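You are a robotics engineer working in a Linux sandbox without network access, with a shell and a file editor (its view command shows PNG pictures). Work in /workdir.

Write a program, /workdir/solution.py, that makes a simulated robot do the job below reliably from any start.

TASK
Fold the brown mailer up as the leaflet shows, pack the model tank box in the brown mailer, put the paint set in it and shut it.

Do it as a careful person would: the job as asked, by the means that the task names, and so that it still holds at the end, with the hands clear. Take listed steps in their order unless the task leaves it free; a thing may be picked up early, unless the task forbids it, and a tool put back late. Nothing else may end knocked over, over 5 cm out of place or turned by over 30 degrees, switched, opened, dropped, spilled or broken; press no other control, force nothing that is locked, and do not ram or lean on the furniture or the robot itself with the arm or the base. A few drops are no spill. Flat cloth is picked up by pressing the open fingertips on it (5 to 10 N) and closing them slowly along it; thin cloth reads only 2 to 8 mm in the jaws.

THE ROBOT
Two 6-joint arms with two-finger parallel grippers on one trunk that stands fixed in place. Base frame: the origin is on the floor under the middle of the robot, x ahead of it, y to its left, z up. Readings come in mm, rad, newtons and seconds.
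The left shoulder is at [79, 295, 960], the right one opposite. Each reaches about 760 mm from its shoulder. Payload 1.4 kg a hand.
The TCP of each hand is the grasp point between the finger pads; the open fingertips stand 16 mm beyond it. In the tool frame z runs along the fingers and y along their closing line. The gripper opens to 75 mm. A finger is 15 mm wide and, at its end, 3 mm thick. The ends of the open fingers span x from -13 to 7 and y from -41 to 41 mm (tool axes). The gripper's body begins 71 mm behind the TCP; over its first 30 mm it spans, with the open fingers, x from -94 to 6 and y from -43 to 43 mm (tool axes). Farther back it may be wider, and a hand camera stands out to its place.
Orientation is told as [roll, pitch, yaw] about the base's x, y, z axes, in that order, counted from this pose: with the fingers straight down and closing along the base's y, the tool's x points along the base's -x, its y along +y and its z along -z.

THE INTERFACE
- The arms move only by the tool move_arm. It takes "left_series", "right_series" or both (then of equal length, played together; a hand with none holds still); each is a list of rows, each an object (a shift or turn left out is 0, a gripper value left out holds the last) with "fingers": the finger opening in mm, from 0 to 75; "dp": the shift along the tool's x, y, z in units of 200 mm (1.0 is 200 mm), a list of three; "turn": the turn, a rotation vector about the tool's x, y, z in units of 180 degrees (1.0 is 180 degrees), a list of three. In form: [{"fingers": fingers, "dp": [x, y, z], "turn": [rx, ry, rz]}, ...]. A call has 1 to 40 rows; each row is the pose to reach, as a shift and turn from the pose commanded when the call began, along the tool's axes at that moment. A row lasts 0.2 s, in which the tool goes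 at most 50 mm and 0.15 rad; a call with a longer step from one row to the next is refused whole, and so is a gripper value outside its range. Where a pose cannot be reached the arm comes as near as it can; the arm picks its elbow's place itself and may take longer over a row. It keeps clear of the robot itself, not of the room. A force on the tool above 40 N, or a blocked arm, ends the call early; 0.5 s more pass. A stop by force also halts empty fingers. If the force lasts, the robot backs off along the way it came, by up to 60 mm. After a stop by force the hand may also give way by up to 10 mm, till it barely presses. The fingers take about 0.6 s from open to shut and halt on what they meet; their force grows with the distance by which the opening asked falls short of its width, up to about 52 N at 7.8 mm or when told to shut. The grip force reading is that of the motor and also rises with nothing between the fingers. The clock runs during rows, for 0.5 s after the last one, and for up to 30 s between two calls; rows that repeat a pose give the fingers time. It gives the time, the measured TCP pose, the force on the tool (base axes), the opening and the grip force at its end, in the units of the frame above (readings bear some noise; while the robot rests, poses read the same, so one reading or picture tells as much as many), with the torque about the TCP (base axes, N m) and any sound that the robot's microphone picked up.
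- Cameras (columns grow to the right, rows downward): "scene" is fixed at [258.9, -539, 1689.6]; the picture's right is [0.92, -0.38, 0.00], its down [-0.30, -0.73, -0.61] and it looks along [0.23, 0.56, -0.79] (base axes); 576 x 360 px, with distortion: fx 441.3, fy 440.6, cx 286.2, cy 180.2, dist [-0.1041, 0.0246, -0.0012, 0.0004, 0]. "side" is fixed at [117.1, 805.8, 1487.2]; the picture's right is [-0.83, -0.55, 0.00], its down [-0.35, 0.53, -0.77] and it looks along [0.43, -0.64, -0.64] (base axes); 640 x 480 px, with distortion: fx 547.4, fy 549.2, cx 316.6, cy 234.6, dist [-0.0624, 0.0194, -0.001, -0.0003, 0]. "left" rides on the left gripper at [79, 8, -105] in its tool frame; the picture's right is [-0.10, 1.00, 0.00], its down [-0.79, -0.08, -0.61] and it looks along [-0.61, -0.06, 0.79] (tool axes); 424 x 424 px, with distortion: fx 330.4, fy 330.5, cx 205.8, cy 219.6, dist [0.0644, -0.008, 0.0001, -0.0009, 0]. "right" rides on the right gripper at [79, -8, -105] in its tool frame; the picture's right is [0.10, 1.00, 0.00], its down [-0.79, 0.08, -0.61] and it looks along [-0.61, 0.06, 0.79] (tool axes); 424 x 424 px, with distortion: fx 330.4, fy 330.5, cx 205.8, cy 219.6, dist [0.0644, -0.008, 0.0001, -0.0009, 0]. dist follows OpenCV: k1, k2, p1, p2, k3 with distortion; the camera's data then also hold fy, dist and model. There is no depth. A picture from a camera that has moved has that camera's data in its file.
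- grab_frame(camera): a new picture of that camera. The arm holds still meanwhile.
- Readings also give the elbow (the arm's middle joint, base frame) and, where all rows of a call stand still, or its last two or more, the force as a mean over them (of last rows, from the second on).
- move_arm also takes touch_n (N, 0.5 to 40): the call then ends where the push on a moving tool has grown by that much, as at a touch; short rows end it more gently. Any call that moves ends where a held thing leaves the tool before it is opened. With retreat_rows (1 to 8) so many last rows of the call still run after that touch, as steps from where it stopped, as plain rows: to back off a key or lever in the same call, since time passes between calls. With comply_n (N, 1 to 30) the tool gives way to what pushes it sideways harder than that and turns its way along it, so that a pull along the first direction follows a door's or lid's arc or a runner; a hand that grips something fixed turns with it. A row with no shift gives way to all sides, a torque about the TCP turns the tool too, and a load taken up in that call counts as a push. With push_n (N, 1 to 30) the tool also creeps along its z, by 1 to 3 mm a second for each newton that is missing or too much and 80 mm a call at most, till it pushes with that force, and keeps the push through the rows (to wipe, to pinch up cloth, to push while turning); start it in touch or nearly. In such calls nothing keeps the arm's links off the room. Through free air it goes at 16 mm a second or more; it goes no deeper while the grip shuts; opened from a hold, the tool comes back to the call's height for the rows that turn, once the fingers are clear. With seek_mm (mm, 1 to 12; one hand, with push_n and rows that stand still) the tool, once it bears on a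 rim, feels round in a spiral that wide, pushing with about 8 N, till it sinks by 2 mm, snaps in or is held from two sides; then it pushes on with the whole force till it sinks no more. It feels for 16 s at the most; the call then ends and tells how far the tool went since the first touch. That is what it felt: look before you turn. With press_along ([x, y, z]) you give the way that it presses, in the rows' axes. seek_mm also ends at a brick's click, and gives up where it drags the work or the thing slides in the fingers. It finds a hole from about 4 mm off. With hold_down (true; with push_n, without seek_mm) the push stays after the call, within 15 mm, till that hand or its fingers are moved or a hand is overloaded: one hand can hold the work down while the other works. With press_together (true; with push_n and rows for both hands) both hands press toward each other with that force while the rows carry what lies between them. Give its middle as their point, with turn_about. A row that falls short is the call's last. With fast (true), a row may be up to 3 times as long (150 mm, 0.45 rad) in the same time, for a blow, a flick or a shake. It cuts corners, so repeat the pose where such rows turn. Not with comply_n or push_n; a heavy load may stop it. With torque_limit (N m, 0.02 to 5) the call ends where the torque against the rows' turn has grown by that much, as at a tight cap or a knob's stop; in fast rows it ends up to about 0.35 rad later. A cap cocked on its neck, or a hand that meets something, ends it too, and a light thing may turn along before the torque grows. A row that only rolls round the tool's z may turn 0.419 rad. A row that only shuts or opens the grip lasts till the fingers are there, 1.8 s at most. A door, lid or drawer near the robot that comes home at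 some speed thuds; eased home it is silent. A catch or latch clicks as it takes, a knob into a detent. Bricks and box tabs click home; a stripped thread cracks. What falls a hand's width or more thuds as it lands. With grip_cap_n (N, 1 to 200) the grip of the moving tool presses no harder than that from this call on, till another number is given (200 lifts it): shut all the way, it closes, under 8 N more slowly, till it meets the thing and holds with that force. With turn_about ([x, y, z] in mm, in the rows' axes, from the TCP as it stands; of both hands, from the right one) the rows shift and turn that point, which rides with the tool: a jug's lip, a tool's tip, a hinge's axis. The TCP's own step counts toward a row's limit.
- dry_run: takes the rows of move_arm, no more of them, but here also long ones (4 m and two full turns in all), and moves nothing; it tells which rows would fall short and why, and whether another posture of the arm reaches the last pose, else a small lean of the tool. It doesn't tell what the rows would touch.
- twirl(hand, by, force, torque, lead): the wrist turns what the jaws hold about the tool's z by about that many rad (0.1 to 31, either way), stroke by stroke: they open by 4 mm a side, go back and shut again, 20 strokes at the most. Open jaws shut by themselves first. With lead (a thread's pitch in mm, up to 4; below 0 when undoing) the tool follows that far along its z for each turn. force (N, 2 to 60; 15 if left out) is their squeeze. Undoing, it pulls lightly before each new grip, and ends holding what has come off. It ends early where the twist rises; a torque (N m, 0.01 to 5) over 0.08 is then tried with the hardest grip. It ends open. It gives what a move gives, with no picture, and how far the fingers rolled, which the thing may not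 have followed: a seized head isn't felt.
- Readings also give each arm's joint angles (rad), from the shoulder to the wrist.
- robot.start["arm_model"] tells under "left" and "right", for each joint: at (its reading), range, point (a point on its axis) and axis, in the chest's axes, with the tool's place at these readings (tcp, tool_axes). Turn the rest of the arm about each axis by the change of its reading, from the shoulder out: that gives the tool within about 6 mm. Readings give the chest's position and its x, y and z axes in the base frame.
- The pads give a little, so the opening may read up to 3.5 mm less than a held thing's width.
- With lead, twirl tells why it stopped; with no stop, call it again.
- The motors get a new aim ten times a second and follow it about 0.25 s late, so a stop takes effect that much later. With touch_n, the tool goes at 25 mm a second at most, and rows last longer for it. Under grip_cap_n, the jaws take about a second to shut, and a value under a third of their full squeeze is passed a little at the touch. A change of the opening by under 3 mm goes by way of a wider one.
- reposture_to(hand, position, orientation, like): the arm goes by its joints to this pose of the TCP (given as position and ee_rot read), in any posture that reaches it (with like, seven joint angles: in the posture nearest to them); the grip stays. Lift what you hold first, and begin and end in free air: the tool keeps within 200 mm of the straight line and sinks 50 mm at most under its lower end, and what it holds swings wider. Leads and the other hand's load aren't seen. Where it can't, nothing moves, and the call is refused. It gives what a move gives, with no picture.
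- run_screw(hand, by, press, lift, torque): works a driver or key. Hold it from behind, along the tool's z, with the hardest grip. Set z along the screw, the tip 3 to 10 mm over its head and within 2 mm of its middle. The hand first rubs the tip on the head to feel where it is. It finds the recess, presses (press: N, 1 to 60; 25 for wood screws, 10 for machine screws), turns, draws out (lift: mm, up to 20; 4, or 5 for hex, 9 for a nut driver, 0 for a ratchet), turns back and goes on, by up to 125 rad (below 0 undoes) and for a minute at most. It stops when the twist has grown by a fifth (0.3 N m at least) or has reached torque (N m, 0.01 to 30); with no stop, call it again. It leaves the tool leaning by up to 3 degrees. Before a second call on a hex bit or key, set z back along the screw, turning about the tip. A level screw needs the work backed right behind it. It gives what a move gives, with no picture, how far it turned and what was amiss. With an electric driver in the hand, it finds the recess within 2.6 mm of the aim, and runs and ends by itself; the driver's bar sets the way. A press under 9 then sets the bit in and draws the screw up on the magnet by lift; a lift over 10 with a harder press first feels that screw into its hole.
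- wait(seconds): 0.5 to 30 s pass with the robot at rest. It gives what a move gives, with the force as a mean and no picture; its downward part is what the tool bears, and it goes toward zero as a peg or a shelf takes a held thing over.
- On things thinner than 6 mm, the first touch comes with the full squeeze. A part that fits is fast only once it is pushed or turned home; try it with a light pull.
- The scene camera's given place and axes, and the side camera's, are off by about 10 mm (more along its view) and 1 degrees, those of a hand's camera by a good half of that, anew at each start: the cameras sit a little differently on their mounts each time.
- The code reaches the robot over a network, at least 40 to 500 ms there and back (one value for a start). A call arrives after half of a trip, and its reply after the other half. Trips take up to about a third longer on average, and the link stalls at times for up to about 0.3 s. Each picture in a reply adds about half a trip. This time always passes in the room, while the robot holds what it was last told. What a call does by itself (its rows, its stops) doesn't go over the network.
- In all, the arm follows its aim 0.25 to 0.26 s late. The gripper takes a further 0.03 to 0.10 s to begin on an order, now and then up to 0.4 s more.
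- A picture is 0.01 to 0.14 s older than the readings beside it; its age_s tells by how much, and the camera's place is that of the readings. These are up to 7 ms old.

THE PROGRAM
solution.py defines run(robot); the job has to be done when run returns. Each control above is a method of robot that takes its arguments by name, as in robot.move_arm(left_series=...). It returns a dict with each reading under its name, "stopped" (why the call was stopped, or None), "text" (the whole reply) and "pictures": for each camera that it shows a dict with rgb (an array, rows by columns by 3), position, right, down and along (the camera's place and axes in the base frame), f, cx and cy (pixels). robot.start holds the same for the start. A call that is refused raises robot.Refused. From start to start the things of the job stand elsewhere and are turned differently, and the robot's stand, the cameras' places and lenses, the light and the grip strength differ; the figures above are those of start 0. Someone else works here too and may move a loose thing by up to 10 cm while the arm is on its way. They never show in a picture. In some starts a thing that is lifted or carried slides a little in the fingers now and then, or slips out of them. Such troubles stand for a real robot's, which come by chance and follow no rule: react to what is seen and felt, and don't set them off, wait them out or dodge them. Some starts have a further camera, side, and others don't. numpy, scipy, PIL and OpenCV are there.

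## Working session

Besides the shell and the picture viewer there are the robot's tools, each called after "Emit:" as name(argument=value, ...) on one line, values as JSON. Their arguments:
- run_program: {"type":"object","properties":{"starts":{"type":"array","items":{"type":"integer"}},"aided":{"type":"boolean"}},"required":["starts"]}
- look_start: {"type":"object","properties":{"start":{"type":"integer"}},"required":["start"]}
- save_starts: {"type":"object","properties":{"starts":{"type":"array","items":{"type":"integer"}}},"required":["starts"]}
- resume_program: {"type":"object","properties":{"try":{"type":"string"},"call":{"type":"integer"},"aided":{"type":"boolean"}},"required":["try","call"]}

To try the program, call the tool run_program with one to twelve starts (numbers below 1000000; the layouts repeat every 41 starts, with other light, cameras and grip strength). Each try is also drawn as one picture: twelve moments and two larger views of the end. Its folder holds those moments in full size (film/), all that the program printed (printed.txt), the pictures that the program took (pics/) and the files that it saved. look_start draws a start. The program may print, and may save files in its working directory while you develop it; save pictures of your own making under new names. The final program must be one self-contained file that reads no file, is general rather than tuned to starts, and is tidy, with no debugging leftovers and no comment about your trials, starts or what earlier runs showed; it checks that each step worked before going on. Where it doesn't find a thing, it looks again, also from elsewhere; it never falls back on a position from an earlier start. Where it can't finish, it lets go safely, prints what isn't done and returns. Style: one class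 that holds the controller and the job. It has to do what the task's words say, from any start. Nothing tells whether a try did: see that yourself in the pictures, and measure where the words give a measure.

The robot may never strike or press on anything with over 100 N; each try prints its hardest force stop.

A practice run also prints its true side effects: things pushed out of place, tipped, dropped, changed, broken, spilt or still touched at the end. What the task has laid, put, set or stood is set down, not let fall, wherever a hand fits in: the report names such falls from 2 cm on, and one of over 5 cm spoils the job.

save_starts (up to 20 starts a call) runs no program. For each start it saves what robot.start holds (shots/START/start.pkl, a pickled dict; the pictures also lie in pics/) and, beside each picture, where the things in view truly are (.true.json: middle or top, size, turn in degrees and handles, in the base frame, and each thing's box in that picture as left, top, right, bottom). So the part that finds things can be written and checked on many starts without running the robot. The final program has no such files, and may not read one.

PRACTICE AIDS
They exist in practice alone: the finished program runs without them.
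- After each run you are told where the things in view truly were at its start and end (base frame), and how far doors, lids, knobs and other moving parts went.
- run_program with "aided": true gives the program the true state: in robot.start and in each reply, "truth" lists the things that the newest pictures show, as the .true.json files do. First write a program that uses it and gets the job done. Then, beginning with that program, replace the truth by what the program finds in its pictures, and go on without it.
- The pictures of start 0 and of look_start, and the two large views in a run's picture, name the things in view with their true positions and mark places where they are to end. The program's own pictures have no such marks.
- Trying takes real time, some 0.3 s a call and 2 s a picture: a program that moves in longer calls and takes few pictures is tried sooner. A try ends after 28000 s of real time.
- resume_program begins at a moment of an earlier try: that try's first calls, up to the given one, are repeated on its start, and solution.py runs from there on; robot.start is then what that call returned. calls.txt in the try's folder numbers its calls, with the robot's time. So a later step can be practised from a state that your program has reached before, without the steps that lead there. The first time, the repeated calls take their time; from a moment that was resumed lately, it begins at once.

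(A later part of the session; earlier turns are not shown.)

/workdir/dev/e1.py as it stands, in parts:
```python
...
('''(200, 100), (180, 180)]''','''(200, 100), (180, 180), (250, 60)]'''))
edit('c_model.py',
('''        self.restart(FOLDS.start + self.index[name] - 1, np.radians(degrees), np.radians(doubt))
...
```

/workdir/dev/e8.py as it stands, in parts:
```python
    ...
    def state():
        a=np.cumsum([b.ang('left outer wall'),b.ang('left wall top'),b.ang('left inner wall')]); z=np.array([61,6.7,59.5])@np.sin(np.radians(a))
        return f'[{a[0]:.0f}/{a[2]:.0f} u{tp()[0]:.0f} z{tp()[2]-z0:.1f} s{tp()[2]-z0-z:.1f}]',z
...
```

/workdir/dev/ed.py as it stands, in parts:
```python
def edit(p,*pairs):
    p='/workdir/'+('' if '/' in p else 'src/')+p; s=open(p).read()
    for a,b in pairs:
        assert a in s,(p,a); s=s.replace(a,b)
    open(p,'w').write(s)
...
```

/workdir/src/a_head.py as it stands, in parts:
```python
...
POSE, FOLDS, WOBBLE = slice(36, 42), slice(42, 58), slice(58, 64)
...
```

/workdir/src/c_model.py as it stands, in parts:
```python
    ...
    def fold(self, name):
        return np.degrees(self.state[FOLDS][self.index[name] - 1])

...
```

```bash
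cd /workdir; cat src/e_look.py src/f_pack.py src/f_shut.py
```

```text
    # ------------------------------------------------------------------ looking

    def within_reach(self, hand, spot):
        """The spot, drawn towards the middle of the hand's range until the arm is at ease there."""
        way = np.array([350, -SIDE[hand] * 170, max(880, spot.pose[2, 3])]) - spot.pose[:3, 3]
        for part in np.linspace(0, 1, 9):
            nearer = spot._replace(pose=frame(position=part * way) @ spot.pose)
            joints, margin = self.solve(hand, nearer.pose)
            if margin > 0.15 and self.gaps(hand, joints, spot.opening)[1:3].min() > 30:
                break
        return nearer

    def fit_or_keep(self, shot, *how, **more):
        """Fits the model to the picture, but leaves it as it was unless the picture bears the result out."""
        kept = self.state.copy(), self.spread.copy()
        if self.fit(shot, *how, **more) > 0.38:
            return True
        self.state, self.spread = kept
        return False

    def check(self, shot, *folds):
        """Measures the mailer anew; the named folds may have gone anywhere, the others may have crept from their known angles."""
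        self.place(self.box(), 8)
        for panel, degrees in zip(self.panels[1:], self.known):
            fast = panel.name.split()[0] in self.latched and not panel.name.endswith("wing")
            self.expect(panel.name, degrees, 1 if fast or abs(degrees) < 5 else 4)
        courses = [COURSES[name] for name in folds]
        if not (self.fit_or_keep(shot, (30, 18, 10, 6), courses)
                or self.fit_or_keep(shot, (18, 10, 6), courses, self.search([shot], 70))):
            return False
        for course in courses:
            self.known[[self.index[name] - 1 for name in course]] = [self.fold(name) for name in course]
        return True

    def look(self, hand, *folds, high=False):
        """Measures the mailer from the hand's side; if it is not there, searches the table and looks again."""
        shots = []
        for lofty in (high, True, high):
            if shots:
                self.place(self.search(shots + [self.snap(camera) for camera in self.cameras]), 20)
            point, tilt = ((165, -40, 225), (0, 33, 10)) if lofty else ((120, -20, 110), (0, 10, 10))
            off = (np.degrees(self.state[POSE][2]) + 270) % 360 - 180
            base = self.side(hand, frame(turn(Z, np.clip(off, -40, 40) * (abs(off) < 50) - 90), self.box()[:3, 3]))
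            self.travel(**{hand: self.within_reach(hand, self.spot(base, point, self.tilted(*tilt), 75))})
            shots.append(self.snap(hand))
            if self.check(shots[-1], *folds):
                return shots[-1]
        raise Trouble("the mailer is not to be seen")

    def calibrate(self):
        """Each hand looks at the flat blank from several postures, which gives its joint zeros and its camera's mount."""
        base = frame(turn(Z, -90), np.clip(self.box()[:3, 3], (340, -60, TABLE), (440, 80, TABLE)))
        views = [((110, 0, 120), 0, 10, 15), ((95, -10, 90), -80, 15, 15), ((110, 20, 80), 0, 35, -25),
                 ((110, 0, 90), -45, 5, 35), ((100, 30, 110), 30, 30, 25)]
        shots = []
        for n, (point, *angles) in enumerate(views):
            self.travel(**{hand: self.within_reach(hand, self.spot(self.side(hand, base), point, self.tilted(*angles), 75))
                           for hand in HANDS})
            for hand in HANDS:
                shot = self.snap(hand)
                self.learn_fingertips(shot)
                if (n > 1 and self.fit_or_keep(shot, (20, 12, 6))
                        or self.fit_or_keep(shot, (25, 15, 8, 5), start=self.search([shot], 100 if n == 0 else 45))):
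                    shots.append(shot)
        if min(sum(shot["camera"] == hand for shot in shots) for hand in HANDS) < 4:
            raise Trouble("the hands' cameras do not agree on the blank")
        return shots

    def view(self, hand, point):
        base = self.facing(hand, point)
        spots = [self.spot(base, (75 + 4 * (pitch - 12), 0, 115), self.tilted(0, pitch), 75) for pitch in (12, 20, 28, 36)]
        spot = next((spot for spot in spots if self.solve(hand, spot.pose)[1] > 0.2), spots[-1])
        self.travel(**{hand: self.within_reach(hand, spot)})
        return self.snap(hand)

    def likely_places(self, name):
        """Where to look for the thing: where it was last seen, where the fixed cameras see it, and all over the table."""
        if name in self.things:
            yield self.things[name][:3, 3]
        for camera in self.cameras:
            pose = self.see_thing(self.snap(camera), name)[0]
            if pose is not None:
                yield pose[:3, 3]
        for ahead, aside in ((150, 280), (380, 200), (150, 60), (400, 0)):
            yield np.array([self.edge + ahead, self.lane - SIDE[PACKER[name]] * aside, TABLE])

    def find_thing(self, name):
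        """Measures the thing on the table from close by."""
        for place in self.likely_places(name):
            for _ in range(2):
                pose, misfit = self.see_thing(self.view(PACKER[name], place), name)
                if pose is None:
                    break
                self.things[name] = pose
                if misfit < 2.5 and np.linalg.norm(pose[:3, 3] - place) < 60:
                    return
                place = pose[:3, 3]
        raise Trouble(f"the {name} is not to be seen")

    # ------------------------------------------------------------------ the contents

    def facing(self, hand, point):
        """A frame at the point with u towards the hand's shoulder."""
        way = (self.arms[hand]["points"][0] - point) * SIDE[hand]
        return self.side(hand, frame(turn(Z, np.degrees(np.arctan2(way[1], way[0]))), point))

    def ease_at(self, hand, name, spots):
        """The hand's ease at these spots on the thing, with regard to everything else."""
        pose = self.things.pop(name)
        ease = self.ease(hand, spots, slice(1, None))
        self.things[name] = pose
        return ease

    def choose_grasp(self, hand, name, shift=(0, 0, 0), least=0.0):
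        """The frame (u along the thing) and the pitch at which the hand can take it across its middle, if any."""
        options = []
        for pitch in (20, 30, 10, 40):
            for flip in (0, 180):
                base = self.side(hand, frame(position=shift) @ self.things[name] @ frame(turn(Z, flip)))
                spots = [self.spot(base, z * Z, self.tilted(0, pitch), 75, POINT) for z in (4, 50)]
                options.append((self.ease_at(hand, name, spots), base, pitch))
        ease, base, pitch = max(options, key=lambda option: option[0])
        return (base, pitch) if ease > least else None

    def pull_thing(self, hand, name, target, postures=((0, 22), (0, 10), (0, 32), (0, 42), (10, 51))):
        """Slides the thing to the target under two fingertips, set as near to its middle as the arm reaches."""
        pose, size = self.things[name], SIZE[name]
        toward = np.sign(carry(inverse(pose), self.arms[hand]["points"][0]))
        shift = target - pose[:3, 3]

        def spot(way, moved=0, rise=0, push=(0, 0, 0)):
            inset, posture = way
            base = self.facing(hand, carry(pose, toward * np.maximum(size / 2 - inset, 0) * (1, 1, 0)) + moved * shift)
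            return self.spot(base, (size[2] + rise) * Z, self.tilted(*posture), 14, POINT, base[:3, :3].T @ push)

        ways = [(inset, posture) for inset in (62, 35, 22, 18, 15, 12, 9) for posture in postures]
        way = max(ways, key=lambda way: min(0.08, self.ease_at(hand, name, [spot(way, *at) for at in ((0, 0), (0, 16), (1, 0))])))
        self.travel(**{hand: spot(way, 0, 16)})
        self.settle(hand)
        rise = self.land(hand, spot(way, push=-6 * Z))
        self.move(pace=12, rest=1, **{hand: spot(way, 1, rise, 2.8 * unit(shift) - 6 * Z)})
        self.lift_off(hand)
        self.things[name] = frame(pose[:3, :3], target)

    def pick(self, hand, name, base, pitch):
        length, width, height = SIZE[name]

        def spot(z, opening):
            return self.spot(base, z * Z, self.tilted(0, pitch), opening, POINT)

        self.travel(**{hand: spot(50, 75)})
        self.move(pace=12, **{hand: spot(30, 75)})
        self.settle(hand)
        self.move(pace=8, **{hand: spot(4, 75)})
        self.settle(hand)
        if self.tool(hand)[2, 3] - self.here(hand).pose[2, 3] > 8:
            raise Trouble(f"the {hand} hand came down on the {name}")
        if abs(self.grip(hand, width - 9, cap=22, rest=4) - width) > 6:
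            raise Trouble(f"the {hand} hand missed the {name}")
        held = inverse(spot(4, 0).pose) @ self.things.pop(name)
        corners = [(u * (length - height) / 2, v * (width - height) / 2, height / 2) for u in np.linspace(-1, 1, 5) for v in (-1, 1)]
        self.load[hand] = np.c_[carry(held, corners), np.full(10, 0.7 * height)]
        self.carried[hand] = Carried(name, held, base, pitch)
        self.move(pace=10, **{hand: spot(45, width - 9)})

    def slide(self, hand):
        """How the tool has to be moved to make up for the thing's having slid between the fingers."""
        name, held = self.carried[hand][:2]
        if abs(self.reading[hand + "_opening"] - SIZE[name][1]) > 6:
            self.unload(hand)
            raise Trouble(f"the {name} slipped out of the {hand} hand")
        pose, misfit = self.fit_block(self.snap(hand), name, self.tool(hand) @ held, [1, 3, 5])
        return held @ inverse(pose) @ self.tool(hand) if misfit < 3 else np.eye(4)

    def unload(self, hand):
        self.load[hand] = np.zeros((0, 4))
        del self.carried[hand]

    def put(self, hand, base, point):
        """Lowers the carried thing until it stands at the point, and lets go."""
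        name, _, _, pitch = self.carried[hand]
        width, slide = SIZE[name][1], self.slide(hand)

        def spot(z, opening=width - 9, press=0):
            plain = self.spot(base, point + (z + 4) * Z, self.tilted(0, pitch), opening, POINT, -press * Z)
            return plain._replace(pose=plain.pose @ slide)

        rim = 74 - point[2] if point[2] else 20
        self.travel(**{hand: spot(rim + 10)})
        slide = self.slide(hand)
        self.move(**{hand: spot(rim)})
        self.settle(hand)
        self.move(pace=10, rest=1, **{hand: [spot(8), spot(-3, press=1.5)]})
        if point[2] and self.tool(hand)[2, 3] - self.here(hand).pose[2, 3] > 14:
            self.move(pace=12, **{hand: spot(rim + 10)})
            raise Trouble(f"the {name} does not go down into the mailer")
        self.grip(hand, width + 9, cap=200, rest=2)
        self.unload(hand)
        self.move(pace=12, **{hand: [spot(2, width + 9), spot(rim + 5, width + 9)]})

    # ------------------------------------------------------------------ the lid

    def fold_wing(self, hand):
        """One fingertip sweeps the lid's wing round from behind, the other one backs the lid, and they pinch it flat."""
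        base, name, lid = self.side(hand), hand + " wing", self.fold("lid")
        start, rotation = self.fold(name), self.tilted(0, 62)

        def sweeping(degrees, force=0, lean=0, clear=0, shift=(0, 0, 0)):
            point, onward = self.outside(hand, name, np.interp(degrees, (60, 85), (116, 120)), 164,
                                         clear + 3 * max(0, polar(degrees)[0]), {name: degrees, "lid": lid + lean})
            return self.spot(base, point + shift, rotation, 54, (-2, 27, 15.3), force * onward)

        def pinching(degrees, clear, force=0, opening=None):
            point = self.outside(hand, name, 122, 164, 0, {name: degrees})[0]
            gap = self.outside(hand, "lid", 0, 164, clear, {})[0][1] - point[1]
            return self.spot(base, point, rotation, gap if opening is None else opening, (-2, gap / 2, 15.3), -force * U)

        def backing(u, gap):
            return self.spot(base, self.outside(hand, "lid", u, 164, 2, {})[0], rotation, gap, (-2, -gap / 2, 15.3))

        self.travel(**{hand: sweeping(start, clear=14, shift=(25, 0, 15))})
        self.move(pace=12, **{hand: sweeping(start, clear=14)})
        self.settle(hand)
        sweep = [(10, 0.8, 5), (25, 1.7, 10), (45, 2, 10), (65, 2.4, 7), (85, 2.7, 2)]
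        self.move(pace=10, **{hand: [sweeping(start)] + [sweeping(*row) for row in sweep if row[0] > start + 5]})
        self.move(pace=8, rest=1, **{hand: [pinching(*row) for row in ((100, 13, 2.8), (114, 7, 3), (128, 2, 2.7), (143, 1, 2.2), (157, 1, 1.5))]})
        self.move(cap=24, rest=5, **{hand: pinching(172, 1, 0, 0)})
        self.move(pace=12, cap=200, **{hand: [backing(32, 30), backing(34, 55), backing(40, 75), backing(115, 75)]})
        self.expect(name, 92, 10)

    def hold_side(self, hand):
        """Pins the mailer to the table by the top of a side wall, near its front end."""
        base, rotation, u = self.side(hand), self.tilted(0, 54), 83 if self.fold("lid") < 25 else 86
        self.travel(**{hand: self.spot(base, (u + 8, -34, 85), rotation, 20, (7, 0, 15))})
        self.move(pace=10, **{hand: self.spot(base, (u, -34, 72), rotation, 20, (7, 0, 15))})
        self.settle(hand)
        self.land(hand, self.spot(base, (u, -34, 64), rotation, 20, (7, 0, 15), -11 * Z))

    def bend_tuck(self, hand):
        """Grips the tuck from above and bends it as far over as the wrist goes."""
        lid, start, towards = self.fold("lid"), self.fold("tuck"), -SIDE[hand] * V

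        def spot(degrees, lean=0, force=0, gap=3, opening=0, radius=32):
            crease = self.crease("tuck", towards, self.supposing(lid=lid + lean))
            return self.spot(crease, self.flap(25, radius, degrees, gap / 2)[0], self.tilted(0, 45, degrees - 90), opening,
                             far_pad(gap), force * np.array([0, -1.3, -1]))

        self.travel(**{hand: spot(start, gap=40, opening=40, radius=75)})
        self.move(pace=12, **{hand: spot(start, gap=40, opening=40)})
        self.settle(hand)
        self.grip(hand, 0, cap=200, rest=3)
        self.check_grip(hand, "the tuck")
        bends = [spot(*row) for row in ((15, -8, 1.2), (30, -18, 2.2), (50, -22, 2.7), (70, -24, 3), (85, -25, 3.3),
                                        (94, -26, 3.5), (100, -26, 3.6), (106, -26, 3.7)) if row[0] > start]
        self.move(pace=10, rest=1, **{hand: [bend for bend in bends if self.solve(hand, bend.pose)[1] > 0.12]})
        self.move(pace=10, **{hand: [spot(80, -14, 1.5), spot(58, -2)]})
        self.grip(hand, 36, rest=2)
        self.move(**{hand: spot(58, -2, gap=36, opening=36, radius=80)})
        self.expect("tuck", 56, 10)

    def shut_lid(self, hand):
        """Presses the tuck under, takes tuck and lid between the fingertips and leads the tuck in behind the front wall."""
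        base, holder, lid, tuck = self.side(hand), OTHER[hand], self.fold("lid"), self.fold("tuck")

        def on_tuck(lid, tuck, roll=0, press=0, shut=0, back=91, shift=(0, 0, 0)):
            folds = {"back": back, "lid": lid, "tuck": tuck}
            point, inward = self.outside(hand, "tuck", 25, 250, 0, folds)
            behind, onward = self.outside(hand, "lid", 25, 200, 0, folds)
            gap = min(62, (point - behind) @ onward / -(np.r_[0, polar(roll)] @ onward)) if tuck > 90 else 62
            push = press * unit(self.outside(hand, "lid", 25, 112.4, 0, folds)[0] - point) + shut * onward
            return self.spot(base, point + shift, self.tilted(0, 25, roll), gap, near_pad(gap), push)

        def on_lid(lid, roll, gap, force):
            point, onward = self.outside(hand, "lid", 25, 175, 0, {"back": 91, "lid": lid})
            return self.spot(base, point, self.tilted(0, 25, roll), gap, far_pad(gap), force * onward)

        now = {"back": self.fold("back")}
        self.travel(**{hand: on_tuck(lid, tuck, shift=(0, 30, 6) if now["back"] + lid + tuck < 160 else (0, 5, 25), **now)})
        self.settle(hand)
        folding = [(6, 65, 0, 0.8, 0.7), (19, 75, 0, 1.6, 1.2), (26, 85, 0, 2.5, 1.6), (33, 96, 0, 3, 2.1), (40, 108, 4, 2.3, 2.7),
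                   (47, 120, 16, 1.5, 3.2), (57, 120, 26, 1.5, 3.6)]
        path = [on_tuck(max(row[0], min(lid, 45)), *row[1:]) for row in folding if row[1] > tuck + 4]
        self.move(pace=8, cap=12, **{hand: [on_tuck(lid, tuck, **now)] + path[:-4]})
        aside = self.here(holder, 35 * Z - 35 * base[:3, 0])
        self.move(pace=8, **{hand: path[-4:], holder: [self.here(holder), aside]})
        for press in (2, 4.5, 7):
            self.move(pace=8, rest=2, **{hand: on_tuck(68, 120, 34, press, 3.2 + press / 2)})
            if self.tool(hand)[2, 3] - self.here(hand).pose[2, 3] < 4.5:
                break
        else:
            raise Trouble("the lid does not come down")
        self.move(pace=8, cap=200, rest=1, **{hand: [on_lid(72, 12, 47, 5), on_lid(79, 0, 62, 6), on_lid(86, 0, 62, 8),
                                                     on_lid(91, 0, 62, 11)]})
        self.lift_off(hand, 50)
        self.expect("back", 91, 2)
        self.expect("lid", 88, 10)
        self.expect("tuck", 92, 5)

    def press_lid(self, hand):
        """Presses the lid home near its front edge."""
        lid = self.fold("lid")

        def spot(lid, clear=0, force=0):
            point, onward = self.outside(hand, "lid", 10, 196, clear, {"lid": lid})
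            return self.spot(self.side(hand), point, self.tilted(0, 20), 0, POINT, force * onward)

        self.travel(**{hand: spot(lid, 20)})
        self.move(pace=8, **{hand: [spot(lid), spot((lid + 92) / 2, 0, 4), spot(93, 0, 6)]})
        self.move(rest=2, **{hand: spot(93, 0, 14)})
        self.lift_off(hand, 50)
```

```bash
cd /workdir; cat src/g_steps.py src/z_tail.py; cat dev/harness.py dev/common.py dev/t1.py dev/go.sh dev/all.py
```

```text
    # ------------------------------------------------------------------ the job, step by step

    def survey(self):
        """Finds the blank, the table and the two things, and calibrates the hands and cameras."""
        self.restart(slice(None), 0, UNCALIBRATED)
        self.place(frame(position=(400, 0, TABLE)), 100)
        self.park(*HANDS)
        fixed = [self.snap(camera) for camera in self.cameras]
        shots = fixed + [self.snap(hand) for hand in HANDS]
        self.place(self.search(shots), 30)
        self.mark_room(self.table_edge(shots) - 20)
        shots += self.calibrate()
        self.restart(slice(0, 24), self.state[:24], 1e-5)
        for shot in fixed:
            self.fit_or_keep(shot, (10, 6), start=self.search([shot], 70))
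        self.restart(slice(24, 36), self.state[24:36], 1e-5)
        self.mark_room(self.table_edge(shots))
        for name in SIZE:
            pose, misfit = min((self.see_thing(shot, name) for shot in shots), key=lambda found: found[1])
            if misfit < 6:
                self.things[name] = pose
        self.park(*HANDS)

    def resting_place(self, name):
        """Where the thing is out of the way of the folding."""
        if name == TANK:
            return np.array([max(self.edge + 130, 320), self.lane + 385, TABLE])
        ahead, aside = self.things[name][:2, 3]
        return np.array([max(ahead, self.site(0, 358, 60)[0, 3] + 275), min(aside, self.lane - 185), TABLE])

    def in_the_way(self, name):
        """Whether the thing lies where the fingers work, or where the blank will sweep as it is turned."""
        zones = [(14, 225, 55), (20, 302, 35), (14, -225, 55), (140, -185, 55), (-20, -45, 280 if abs(self.spin_left()) > 50 else 0)]
        place = self.things[name][:2, 3] - self.site(0, 358, 60)[:2, 3]
        return any(np.linalg.norm(place - zone[:2]) < zone[2] + np.hypot(*SIZE[name][:2]) / 2 for zone in zones)

    def make_room(self):
        for name, hand in PACKER.items():
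            if name in self.things and not self.in_the_way(name):
                continue
            self.find_thing(name)
            for _ in range(3):
                target = self.resting_place(name)
                if self.in_the_way(name) and np.linalg.norm(target - self.things[name][:3, 3]) > 20:
                    self.pull_thing(hand, name, target)
                    self.find_thing(name)
            self.park(hand)

    def spin_left(self):
        return np.degrees(rotvec(self.site(-90, 388, 60)[:3, :3] @ self.box()[:3, :3].T))[2]

    def lay_out(self):
        """Brings the blank to where both hands reach it, with its lid away from the robot."""
        site = self.site(-90, 388, 60)
        for tried in range(8):
            spin = self.spin_left()
            if max(abs(spin) / 4, np.linalg.norm(self.box()[:3, 3] - site[:3, 3]) / 10) < 1 + tried / 4:
                return self.park(*HANDS)
            target = site
            if abs(spin) > 50:
                aside = np.array([max(335, self.edge + 65), self.lane - 45, TABLE])
                there = np.linalg.norm(self.box()[:3, 3] - aside) < 50
                target = frame(turn(Z, there * np.clip(spin, -50, 50)) @ self.box()[:3, :3], aside)
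            self.drag(target)
            hand = "right" if self.lane < 0 else "left"
            self.park(OTHER[hand])
            self.look(hand)
        raise Trouble("the blank does not come round")

    def raise_front(self):
        if self.fold("front") > 45:
            return
        hand = "right" if self.lane < 0 else "left"
        for _ in range(7):
            if self.fold("front") > 17:
                break
            self.pry_front(hand)
            if not self.check(self.snap(hand), "front"):
                self.look(hand, "front")
        else:
            raise Trouble("the front wall does not stay up")
        self.look(hand, "front")
        self.swing_front(hand, self.site(-100 if hand == "right" else -92, 358, 60))
        self.look(hand, "front")
        self.park(*HANDS)
        if self.fold("front") < 45:
            raise Trouble("the front wall fell back")

    def take_front(self, hand):
        """Takes hold of the front wall; if that is turned too far away, the other hand first turns it back."""
        if min(self.solve(hand, self.on_front(hand, rise=rise).pose)[1] for rise in (0, 75)) < 0.15:
            other = OTHER[hand]
            self.park(hand)
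            self.hold_front(other)
            self.carry_to(other, self.site(-90, 372, 65))
            self.drop_front(other)
            self.look(other)
            self.park(other)
        self.hold_front(hand)

    def bring(self, holder, target, *folds):
        """The holder takes the mailer to the target by its front wall and keeps hold of it."""
        self.take_front(holder)
        self.carry_to(holder, target)
        self.look(OTHER[holder], *folds)

    def raise_back(self):
        if self.fold("back") < 20:
            self.bring("left", self.site(-100, 358, 60))
            self.take_wing()
            self.drop_front("left")
            self.look("left")
            self.lift_back()
            self.look("right", "back")
            if self.fold("back") < 20:
                raise Trouble("the back wall fell back")
        for force in (22, 24.5, 27):
            if self.fold("back") < 82.5:
                self.press_back(force)
                self.look("right", "back")
        if self.fold("back") < 72:
            raise Trouble("the back wall does not stay up")

    def fold_ear(self, hand, wall):
        name = f"{hand} {wall} ear"
        for _ in range(4):
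            if self.fold(name) > 74:
                return
            if wall == "front":
                self.stroke_ear(hand, wall, (0, 45, 2, 0), 170)
            elif self.fold(name) < 35:
                self.stroke_ear(hand, wall, (-90, 52, 8, -25), 115)
            else:
                self.stroke_ear(hand, wall, (12, 46, 24, -6), 170)
            self.look(hand, name, *["back"] * (hand == "right"))
        if self.fold(name) <= 74:
            raise Trouble(f"the {name} does not stay in")

    def close_side(self, hand):
        holder, side = OTHER[hand], hand + " side"
        if hand not in self.clicked or self.fold(hand + " outer") < 78:
            self.latched.discard(hand)
            ears = [f"{hand} back ear", f"{hand} front ear"] * (self.fold(hand + " outer") < 25)
            self.bring(holder, self.site(-90, 372, 65), *ears)
            for name in ears:
                self.fold_ear(hand, name.split()[1])
            for tried in range(3):
                self.clicked.discard(hand)
                if hand == "right":
                    self.nudge_back()
                    self.look(hand, "back")
                self.roll_side(hand)
                self.look(hand, side)
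                if hand not in self.clicked and self.fold(hand + " outer") > 78:
                    self.seat_side(hand, 25)
                    self.look(hand, side)
                if self.fold(hand + " outer") > 78 and (hand in self.clicked or tried and self.fold(hand + " top") > 78):
                    break
            else:
                raise Trouble(f"the {side} does not latch")
            self.drop_front(holder)
        self.park(holder)
        self.seat_side(hand, 3)
        self.look(hand, side)
        if self.fold(hand + " outer") < 78:
            raise Trouble(f"the {side} sprang open")
        self.latched.add(hand)
        for name, degrees in (("outer", 89), ("top", 86), ("inner", 95), ("front ear", 89), ("back ear", 89)):
            self.expect(f"{hand} {name}", degrees, 1)

    def lies_inside(self, name, height):
        """Looks into the mailer from above."""
        hand = PACKER[name]
        self.travel(**{hand: self.within_reach(hand, self.spot(self.side(hand), (45, -8, 150), self.tilted(0, 5, 6), 75))})
        pose, misfit = self.see_thing(self.snap(hand), name, height)
        return misfit < 6 and (np.abs(carry(inverse(self.box()), pose[:3, 3])[:2]) < (35, 28)).all()

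    def pack(self, name, height):
        hand = PACKER[name]
        self.park(OTHER[hand])
        if name in self.taken and self.lies_inside(name, height):
            return
        self.take_front(hand)
        self.carry_to(hand, self.side(hand, self.facing(hand, self.site(0, 385, 90)[:3, 3])) @ frame(turn(Z, SIDE[hand] * 8)))
        self.drop_front(hand)
        self.look(hand)
        for _ in range(4):
            self.find_thing(name)
            grasp = self.choose_grasp(hand, name)
            if grasp:
                break
            place = self.things[name][:3, 3]
            way = (self.resting_place(name) if name == TANK else (440, min(place[1], self.lane - 175), TABLE)) - place
            part = next((part for part in (0.4, 0.6, 0.8) if self.choose_grasp(hand, name, part * way, 0.15)), 1.0)
            self.pull_thing(hand, name, place + part * way)
        else:
            raise Trouble(f"the {name} cannot be taken where it lies")
        self.taken.add(name)
        self.pick(hand, name, *grasp)
        self.put(hand, self.side(hand), np.array([0, 1, height]))
        self.look(hand)
        if not self.lies_inside(name, height):
            raise Trouble(f"the {name} does not lie in the mailer")

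    def close_wing(self, hand):
        holder, name = OTHER[hand], hand + " wing"
        self.park(hand)
        self.bring(holder, self.site(-90 - 8 * SIDE[hand], 378, 62, np.clip(self.lane + 20, 0, 85) * (hand == "right")))
        for _ in range(4):
            self.look(hand, "lid", name, high=True)
            if self.fold(name) > 84:
                break
            self.fold_wing(hand)
        else:
            raise Trouble(f"the {name} does not stay in")
        self.drop_front(holder)
        self.look(hand)

    def shut(self):
        if self.fold("lid") < 58:
            self.park("right")
            self.look("left")
            self.hold_side("left")
            for _ in range(3):
                self.look("right", "tuck", *["lid"] * (self.fold("lid") < 20), high=True)
                if self.fold("tuck") > 42 or self.fold("lid") > 20:
                    break
                self.bend_tuck("right")
            else:
                raise Trouble("the tuck does not stay bent")
            self.shut_lid("right")
            self.look("right", "closure", "tuck", high=True)
        for _ in range(3):
            if self.fold("lid") < 58:
                raise Trouble("the tuck did not go in")
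            self.press_lid("right")
            self.look("right", "closure", high=True)
            if self.fold("back") + self.fold("lid") > 168:
                return
        raise Trouble("the lid does not stay down")

    def let_go(self):
        """Sets down what is carried, opens the fingers and takes the hands up and away."""
        for hand in HANDS:
            try:
                if hand in self.carried:
                    self.put(hand, self.carried[hand].origin, np.zeros(3))
                self.leave(hand)
                self.grip(hand, min(75, max(self.opening[hand], self.reading[hand + "_opening"] + 22)), cap=200, rest=2)
                for _ in range(2):
                    if self.gaps(hand, self.joints[hand], self.opening[hand])[:3].min() < 25:
                        self.move(pace=15, **{hand: self.here(hand, 45 * Z)})
            except Trouble as trouble:
                print(f"While letting go: {trouble}")
        for hand in HANDS:
            try:
                self.park(hand)
            except Trouble as trouble:
                print(f"While letting go: {trouble}")

    def attempt(self, title, step, hand, folds):
        """Runs a step; after trouble it lets go, looks at the folds that the step touches, and tries again."""
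        for tried in range(4):
            try:
                if self.carried:
                    raise Trouble("a hand is not free")
                if tried and hand:
                    self.look(hand, *folds, high=self.fold("lid") > 30 or "tuck" in folds)
                    self.park(hand)
                step()
                return True
            except (Trouble, self.robot.Refused) as trouble:
                print(f"Could not {title} yet: {trouble}")
                self.let_go()
        return False

    def run(self):
        steps = [("find the mailer", self.survey, None, []),
                 ("make room", self.make_room, None, []),
                 ("lay the blank out", self.lay_out, "left", []),
                 ("raise the front wall", self.raise_front, "right", ["front"]),
                 ("raise the back wall", self.raise_back, "right", ["front", "back", "right wing"])]
        steps += [(f"close the {hand} side", partial(self.close_side, hand), hand,
                   [f"{hand} side"] + ["front", "back"] * (hand == "right") + [f"{hand} back ear", f"{hand} front ear"])
                  for hand in ("right", "left")]
        steps += [(f"pack the {name}", partial(self.pack, name, height), PACKER[name], [])
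                  for name, height in ((TANK, CARD), (PAINTS, CARD + SIZE[TANK][2]))]
        steps += [(f"fold the {hand} wing", partial(self.close_wing, hand), hand, []) for hand in HANDS]
        steps += [("shut the lid", self.shut, "right", ["closure", "tuck"])]
        for k, step in enumerate(steps):
            if not self.attempt(*step):
                print("Not done: " + "; ".join(title for title, *_ in steps[k:]) + ".")
                return
        self.let_go()
        print("The mailer is folded, packed and shut.")


def run(robot):
    MailerJob(robot).run()

import pickle,base64,zlib,time,traceback,sys
np.set_printoptions(precision=1,suppress=True,linewidth=220)
TN={'front':'front wall','back':'back wall','lid':'lid','tuck':'tuck flap'}
for _h in HANDS: TN.update({f'{_h} {a}':f'{_h} {b}' for a,b in(('front ear','front ear'),('back ear','back ear'),('outer','outer wall'),('top','wall top'),('inner','inner wall'),('wing','lid wing'))})
def short(n): return ''.join(w[0] for w in n.split()) if ' ' in n else n
READ=[]; SKIP=[]; WATCH={}; LINES=[]
import builtins
if not MOCK:
    def print(*a): LINES.append(' '.join(map(str,a))); open('log.txt','a').write(LINES[-1]+'\n')
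class Spy:
    def __init__(s,robot,n=0): s.r=robot; s.n=n; s.start=robot.start; s.Refused=robot.Refused; s.truth=robot.start.get('truth',[])
    def __getattr__(s,k):
        def f(**kw):
            r=getattr(s.r,k)(**kw); s.n+=1; k=='reposture_to' and print('  reposture',s.n); s.truth=r.get('truth',s.truth); READ.append((s.n,k,{a:b for a,b in r.items() if a not in('pictures','truth')}))
            for l in r['text'].split('\n'):
                if k!='grab_frame' and k!='dry_run' and (not l.startswith(('left_','right_','chest','clock','head','stopped: no','stopped: None')) and 'joints allow' not in l and 'stops so far' not in l and l.strip()): print('  TXT',s.n,l[:200])
            return r
        return f
class Dev(MailerJob):
    log=[]; saves={}; bias=(2,2.5); last={}; cheat=True
    def T(s): return {t['name'].replace('brown mailer ',''):t for t in s.robot.truth}
    def now(s):
        T=s.T(); m=T.get('brown mailer'); v={short(n):T[t]['now'] for n,t in TN.items() if t in T}
        if m: v.update(x=m['centre'][0],y=m['centre'][1],yaw=m['yaw'],tilt=m['tilt'])
        return v
    def st(s,tag='',cam=None,full=False):
        if MOCK: return
        for c in ([cam] if isinstance(cam,str) else cam or []): s.snap(c)
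        v=s.now(); ch={k:x for k,x in v.items() if abs(x-(0 if full else s.last.get(k,0)))>1.4}; s.last.update(ch)
        print(f"[{s.robot.n} t{s.reading['clock']:.0f}]",tag,' '.join(f"{k}={x:.0f}" for k,x in ch.items()))
    def tipstr(s,h):
        B=inverse(s.side(h)); p=carry(B@s.tool(h),TIP); w=carry(B@s.here(h).pose,TIP); f=lambda x:','.join(f'{y:.0f}' for y in x)
        return f"{h[0]}({f(p)}) m({f(p-w)}) F({f(B[:3,:3]@s.reading[h+'_contact_force'])}) g{s.reading[h+'_opening']:.1f}/{s.reading[h+'_grip_force']:.0f}"
    def caller(s):
        return [f for f in traceback.extract_stack()[:-2] if f.name not in('move','land','leave','lift_off','grip','<listcomp>','spot')][-1]
    def move(s,pace=30.0,rest=0,cap=None,**paths):
        c=s.caller(); w=WATCH.get(c.name)
        if MOCK or not w or traceback.extract_stack()[-2].name in('leave','land'): return MailerJob.move(s,pace,rest,cap,**paths)
        paths={h:[p] if isinstance(p,Spot) else p for h,p in paths.items()}; N=max(map(len,paths.values())); step,cam=w
        for k in range(0,N,step):
            MailerJob.move(s,pace,rest if k+step>=N else 0,cap,**{h:p[k:k+step] or p[-1:] for h,p in paths.items()})
            s.st(f"{c.name[:9]}:{c.lineno}.{min(N,k+step)} "+' '.join(s.tipstr(h) for h in paths),cam or next(iter(paths)))
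    def truth_pose(s):
        m=s.T().get('brown mailer'); return m and frame(turn(Z,m['yaw']),m['centre'])
    def fit(s,shot,reaches,courses=(),start=None):
        q=MailerJob.fit(s,shot,reaches,courses,start); T=s.T(); P=s.truth_pose(); names=[n for c in courses for n in c]; st=[f.name for f in traceback.extract_stack()[:-1] if f.name not in('run','attempt','check','fit_or_keep','look','bring')]
        o=f"[{s.robot.n} t{s.reading['clock']:.0f}] {st[-1][:10]} {shot['camera'][0]} q{q*100:.0f}"
        if P is not None:
            e=s.box()[:2,3]-P[:2,3]-s.bias; a=np.degrees(rotvec(s.box()[:3,:3]@P[:3,:3].T))[2]; t=T['brown mailer']['tilt']
            o+=f" e({e[0]:.0f},{e[1]:.0f},{a:.0f})"*int(np.linalg.norm(e)>4 or abs(a)>2)+f" tilt{t}"*int(t>0)
        for p in s.panels[1:]:
            n=p.name; t=T.get(TN[n],{}).get('now')
            if n in names or t is not None and abs(t-s.fold(n))>6 and not n.endswith(('top','inner')): o+=f" {short(n)}={s.fold(n):.0f}"+(f"/{t:.0f}" if t is not None and abs(t-s.fold(n))>2.5 else '')
        if st[-1]!='calibrate' or q<.5: print(o)
        return q
    def mark_room(s,edge):
        MailerJob.mark_room(s,edge); P=s.truth_pose()
        if P is not None: s.bias=s.box()[:2,3]-P[:2,3]
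        print('edge',edge,'box',s.box()[:2,3],np.degrees(s.state[POSE][2]).round(),'bias',np.array(s.bias))
    def search(s,shots,within=None):
        P=MailerJob.search(s,shots,within); within or print('  search',P[:2,3]); return P
    def thing_str(s,name,P,r):
        t=s.T().get(name)
        return f"{name[:5]} r{r:.1f}"+(f" at {P[:2,3].round()}" if P is not None else '')+(f" e{(carry(P,SIZE[name]*Z/2)-t['centre']-np.r_[s.bias,0]).round()} {(np.degrees(np.arctan2(P[1,0],P[0,0]))-t['yaw']+90)%180-90:.0f} tilt{t['tilt']}" if t and P is not None else '')
    def see_thing(s,shot,name,height=0.):
        P,r=MailerJob.see_thing(s,shot,name,height); c=traceback.extract_stack()[-2].name
        if c!='<genexpr>': print(f'[{s.robot.n}]',c,shot['camera'][0],s.thing_str(name,P,r))
        return P,r
    def fit_block(s,shot,name,start,free):
        P,r=MailerJob.fit_block(s,shot,name,start,free)
        if 1 in free: d=inverse(start)@P; print(f'[{s.robot.n}] in hand',d[:3,3],np.degrees(rotvec(d[:3,:3]))[1].round(),s.thing_str(name,P,r))
        return P,r
    def pull_thing(s,hand,name,target,*a): print('  pull',name[:5],target[:2].round(),*a); MailerJob.pull_thing(s,hand,name,target,*a)
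    def land(s,h,g):
        r=MailerJob.land(s,h,g); c=s.caller().name
        if c in('pull_thing','hold_side') and not MOCK: print(f'  land {c} rise{r:.0f}',s.tipstr(h),np.degrees(s.joints[h][2]).round())
        return r
    def let_go(s):
        e=sys.exc_info()[1]
        if e: print('  in',' '.join(f'{f.name}:{f.lineno}' for f in traceback.extract_tb(e.__traceback__)[1:] if f.name not in('move','play','play_rows','send')),*[s.tipstr(h) for h in HANDS]); MOCK or s.st('  truth',HANDS,True)
        MailerJob.let_go(s)
    def attempt(s,title,*a):
        if title in SKIP: return True
        s.save(title); return MailerJob.attempt(s,title,*a)
    def snap(s,camera):
        shot=MailerJob.snap(s,camera); r=s.reading
        s.log.append(dict(n=s.robot.n,camera=camera,shot={k:v for k,v in shot.items() if k in('camera','pose','rgb','focal','centre','dist','joints','opening')},things=dict(s.things),room=(s.edge,s.lane),truth=s.robot.truth,state=s.state.copy(),spread=s.spread.copy(),opening=dict(s.opening),joints=dict(s.joints),read={h:s.read_joints(h) for h in HANDS},bias=s.bias,where=[f.name for f in traceback.extract_stack()[-7:-1]]))
        return shot
    def need(s,ok):
        if not ok: raise Trouble('need')
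    def resync(s):
        if MOCK: return
        for h in HANDS:
            P=s.aim[h]
            if P[2,3]>785 and not s.wrench[h].any() and s.opening[h]>30:
                s.reading=s.robot.reposture_to(hand=h,position=P[:3,3].tolist(),orientation=Rotation.from_matrix(P[:3,:3]@DOWN).as_euler('xyz').tolist(),like=s.reading[h+'_joint angles'])
    def save(s,tag):
        s.saves[tag]=(s.robot.n,pickle.dumps({k:v for k,v in s.__dict__.items() if k not in('robot','reading','panels','marks','index','log')})); print('==',tag,s.robot.n)
def run(robot):
    d=Dev(Spy(robot)); t=time.time()
    if STATE: d.__dict__.update(pickle.loads(zlib.decompress(base64.b64decode(STATE)))); d.robot.n=CALL; d.resync()
    try: script(d)
    finally:
        if not MOCK: d.st('end',None,True); pickle.dump(d.saves,open('saves.pkl','wb')); pickle.dump(READ,open('read.pkl','wb')); pickle.dump((d.log,robot.start.get('arm_model')),open('log.pkl','wb')); builtins.print(LINES[-2][:150],'troubles',sum(l.startswith('Could') for l in LINES))
import os
CFG=eval(os.environ.get('CFG','(359,-21,-83,180,(369,354,121),(631,-86,11))'))
def script(d): d.run()
cd /workdir; python dev/mk.py "$@" && python dev/mock.py 2>&1| cut -c1-130 | grep -E "Could|While|Not done|packed and|pull [mp]|  in |Error|File|cannot|room-|room1?[0-9] |ARM-|ARM1?[0-9] |J.:[0-9] |BODY [a-z]*:-"
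"mock on many layouts"
import pickle,sys,subprocess,os,re,collections,numpy as np
from concurrent.futures import ThreadPoolExecutor
L=pickle.load(open('/workdir/dev/lay.pkl','rb')); R=pickle.load(open('/workdir/dev/edges.pkl','rb'))
def go(k):
    M,_,T,P=L[k]; f=lambda t:(*t['centre'][:2],t['yaw']); e=min((180,230,280,330),key=lambda x:abs(x+4-R[k][0]))
    o=subprocess.run(['python','/workdir/dev/mock.py'],env=dict(os.environ,CFG=str((*f(M),e,f(T),f(P))),OMP_NUM_THREADS='1',OPENBLAS_NUM_THREADS='1'),capture_output=True,text=True); o=o.stdout+o.stderr; open(f'/tmp/mock{k}.txt','w').write(o); W={}
    for l in o.split('\n'):
        if re.search('Could|While|Not done|Error|  in ',l): W.setdefault(l[:110],'')
        if l.startswith(('pick','pull_thing')): l=re.sub('room-[23] ','',l)
        for m in re.findall(r'room-\d+|room[0-7] |ARM-\d+|ARM\d |J.:[0-3] ',l): W[l.split(':')[0]+' '+l.split()[1]+' '+re.sub(r'-?\d+ ?$','',m)]=re.search(r'-?\d+ ?$',m)[0].strip()
    return f"{k} ({M['centre'][0]:.0f},{M['centre'][1]:.0f},{M['yaw']:.0f}) e{e} pulls{o.count('  pull ')} "+'; '.join(a+b for a,b in W.items())[:420]
for s in ThreadPoolExecutor(2).map(go,[int(k) for k in sys.argv[1:]] or range(41)): print(s,flush=True)
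```

```bash
cd /workdir/dev; cat ed.py; python - <<'E'
from ed import *
edit('c_model.py',("return np.degrees(self.state[FOLDS][self.index[name] - 1])","return float(np.degrees(self.state[FOLDS][self.index[name] - 1]))"))
E
cd /workdir; cat dev/mock.py; time sh dev/go.sh t1
```

```text
def edit(p,*pairs):
    p='/workdir/'+('' if '/' in p else 'src/')+p; s=open(p).read()
    for a,b in pairs:
        assert a in s,(p,a); s=s.replace(a,b)
    open(p,'w').write(s)
def cut(p,a,b,new=''):
    p='/workdir/'+('' if '/' in p else 'src/')+p; s=open(p).read(); i=s.index(a); j=s.index(b,i) if b else len(s); open(p,'w').write(s[:i]+new+s[j:])
"offline dry run of solution.py with perfect arms: prints margins per call"
import sys,pickle,numpy as np,traceback
G={}; exec(compile(open('/workdir/solution.py').read().replace('MOCK=False','MOCK=True'),'solution.py','exec'),G); globals().update({k:v for k,v in G.items() if not k.startswith('__')})
class Rb:
    class Refused(Exception): pass
    start=pickle.load(open('/workdir/shots/6/start.pkl','rb'))
def play(s,tracks,cap=None):
    N=len(next(iter(tracks.values()))); best={}; rep=[]
    for k in range(N):
        for h,t in tracks.items(): s.joints[h],s.opening[h],s.wrench[h]=t[k]
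        for h in tracks if k%3==0 or k==N-1 else ():
            q=s.joints[h]; b=s.balls(h,q,s.opening[h]); g=s.gaps(h,q,s.opening[h]); e=s.arms[h]['range']; m=np.degrees(np.minimum(q-e[:,0],e[:,1]-q)); cg=s.card_gaps(b); nf=len(s.hull(h,0))-27
            B=best.setdefault(h,dict(j=np.full(6,999.),g=np.full(4,999.),c=np.full(17,999.),cb=np.full(17,999.),t=999))
            B['j']=np.minimum(B['j'],m); B['g']=np.minimum(B['g'],g); B['c']=np.minimum(B['c'],cg); B['cb']=np.minimum(B['cb'],s.card_gaps(b[nf:])); B['t']=min(B['t'],(b[nf:,2]-b[nf:,3]).min()-750)
    f=[x for x in traceback.extract_stack() if x.filename=='solution.py' and x.name not in('move','travel','grip','run','park','leave','land','lift_off')][-1]
    for h,B in best.items():
        j=B['j'].argmin(); nm=lambda c,t:','.join(f"{short(s.panels[i].name)}:{c[i]:.0f}" for i in np.argsort(c)[:4] if c[i]<t)
        print(f"{f.name}:{f.lineno} {h[0]} n{N} J{JOINTS[j]+1}:{B['j'][j]:.0f}",f"room{B['g'][2]:.0f}"*int(B['g'][2]<40),f"ARM{B['g'][3]:.0f}"*int(B['g'][3]<40),f"bodytable{B['t']:.0f}"*int(B['t']<25),'fing',nm(B['c'],6),'| BODY '+nm(B['cb'],14) if B['cb'].min()<14 else '')
    s.reading=dict(s.reading); s.rows=getattr(s,'rows',0)+N+4
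    for h in HANDS: s.reading[h+'_opening']=max(3,s.opening[h])+8*(s.opening[h] in(45,35)); s.reading[h+'_grip_force']=50
Dev.play=play; Dev.anchor=lambda s,h:None; Dev.settle=lambda s,*h:None; Dev.read_joints=lambda s,h:s.joints[h] if hasattr(s,'joints') and h in s.joints else MailerJob.read_joints(s,h)
if __name__=='__main__':
    Dev.snap=lambda s,c:{'camera':c}; Dev.fit=lambda s,*a,**k:1; Dev.learn_fingertips=lambda s,*a:None; Dev.table_edge=lambda s,a:CFG[3]
    Dev.search=lambda s,sh,w=None:s.box() if w else frame(turn(Z,CFG[2]),(*CFG[:2],750))
    def see(s,sh,n,h=0):
        c=CFG[4+(n==PAINTS)]; return (s.box() if h else s.things.get(n,frame(turn(Z,c[2]),(*c[:2],750)))),1
    Dev.see_thing=see; Dev.fit_block=lambda s,sh,n,p,f:(p,1); rs=Dev.roll_side
    def roll(s,h): rs(s,h); s.clicked.add(h)
    Dev.roll_side=roll
    G['run'](Rb())
  pull model [320. 364.]
pull_thing:1338 l n5 J4:47 room16   fing  
pull_thing:1340 l n4 J4:54 room-2   fing  
pull_thing:1340 l n4 J4:54 room-2   fing  
pull_thing:1341 l n6 J4:42 room-2   fing  
pull_thing:1342 l n4 J4:42 room-1   fing  
look:1244 r n28 J5:5    fing  
roll_side:1170 l n3 J4:33 room10  bodytable24 fing  
roll_side:1172 l n3 J4:31 room11  bodytable24 fing li:-0 
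pick:1352 l n2 J4:40 room14   fing  
pick:1354 l n4 J4:38 room10   fing  
pick:1358 l n5 J4:38 room-2   fing  
carry_to:1111 r n12 J7:21    fing tuck:-33,lid:-23,rw:-21,front:-2 | BODY tuck:-33,lid:-23,rw:-21
pick:1354 r n4 J4:30 room15   fing  
pick:1358 r n5 J4:33 room-2   fing  
shut_lid:1485 r n14 J5:46    fing tuck:-11 | BODY tuck:-2
The mailer is folded, packed and shut.
real	0m17.952s
user	0m17.977s
sys	0m0.138s
```

```bash
cd /workdir; time python dev/all.py 0 9 14 29 18 38 13 16 21 26 39 5
```

```text
0 (451,-37,-124) e280 pulls1 
9 (456,76,-101) e330 pulls1 
14 (458,8,-67) e330 pulls2 pull_thing r room0
29 (502,38,67) e330 pulls1 pull_thing r room2
18 (483,-31,14) e230 pulls2 
38 (396,11,150) e180 pulls3 
13 (471,-92,-74) e330 pulls0 hold_down l room2; press_back l room2
16 (387,73,-100) e180 pulls2 
21 (466,30,14) e230 pulls2 
26 (336,17,-71) e180 pulls2 roll_side l room3
39 (486,66,-101) e280 pulls2 hold_down l room6; press_back l room6
5 (470,-118,-70) e230 pulls1 hold_down l room-0; press_back l room-0
real	2m13.623s
user	4m19.872s
sys	0m0.953s
```

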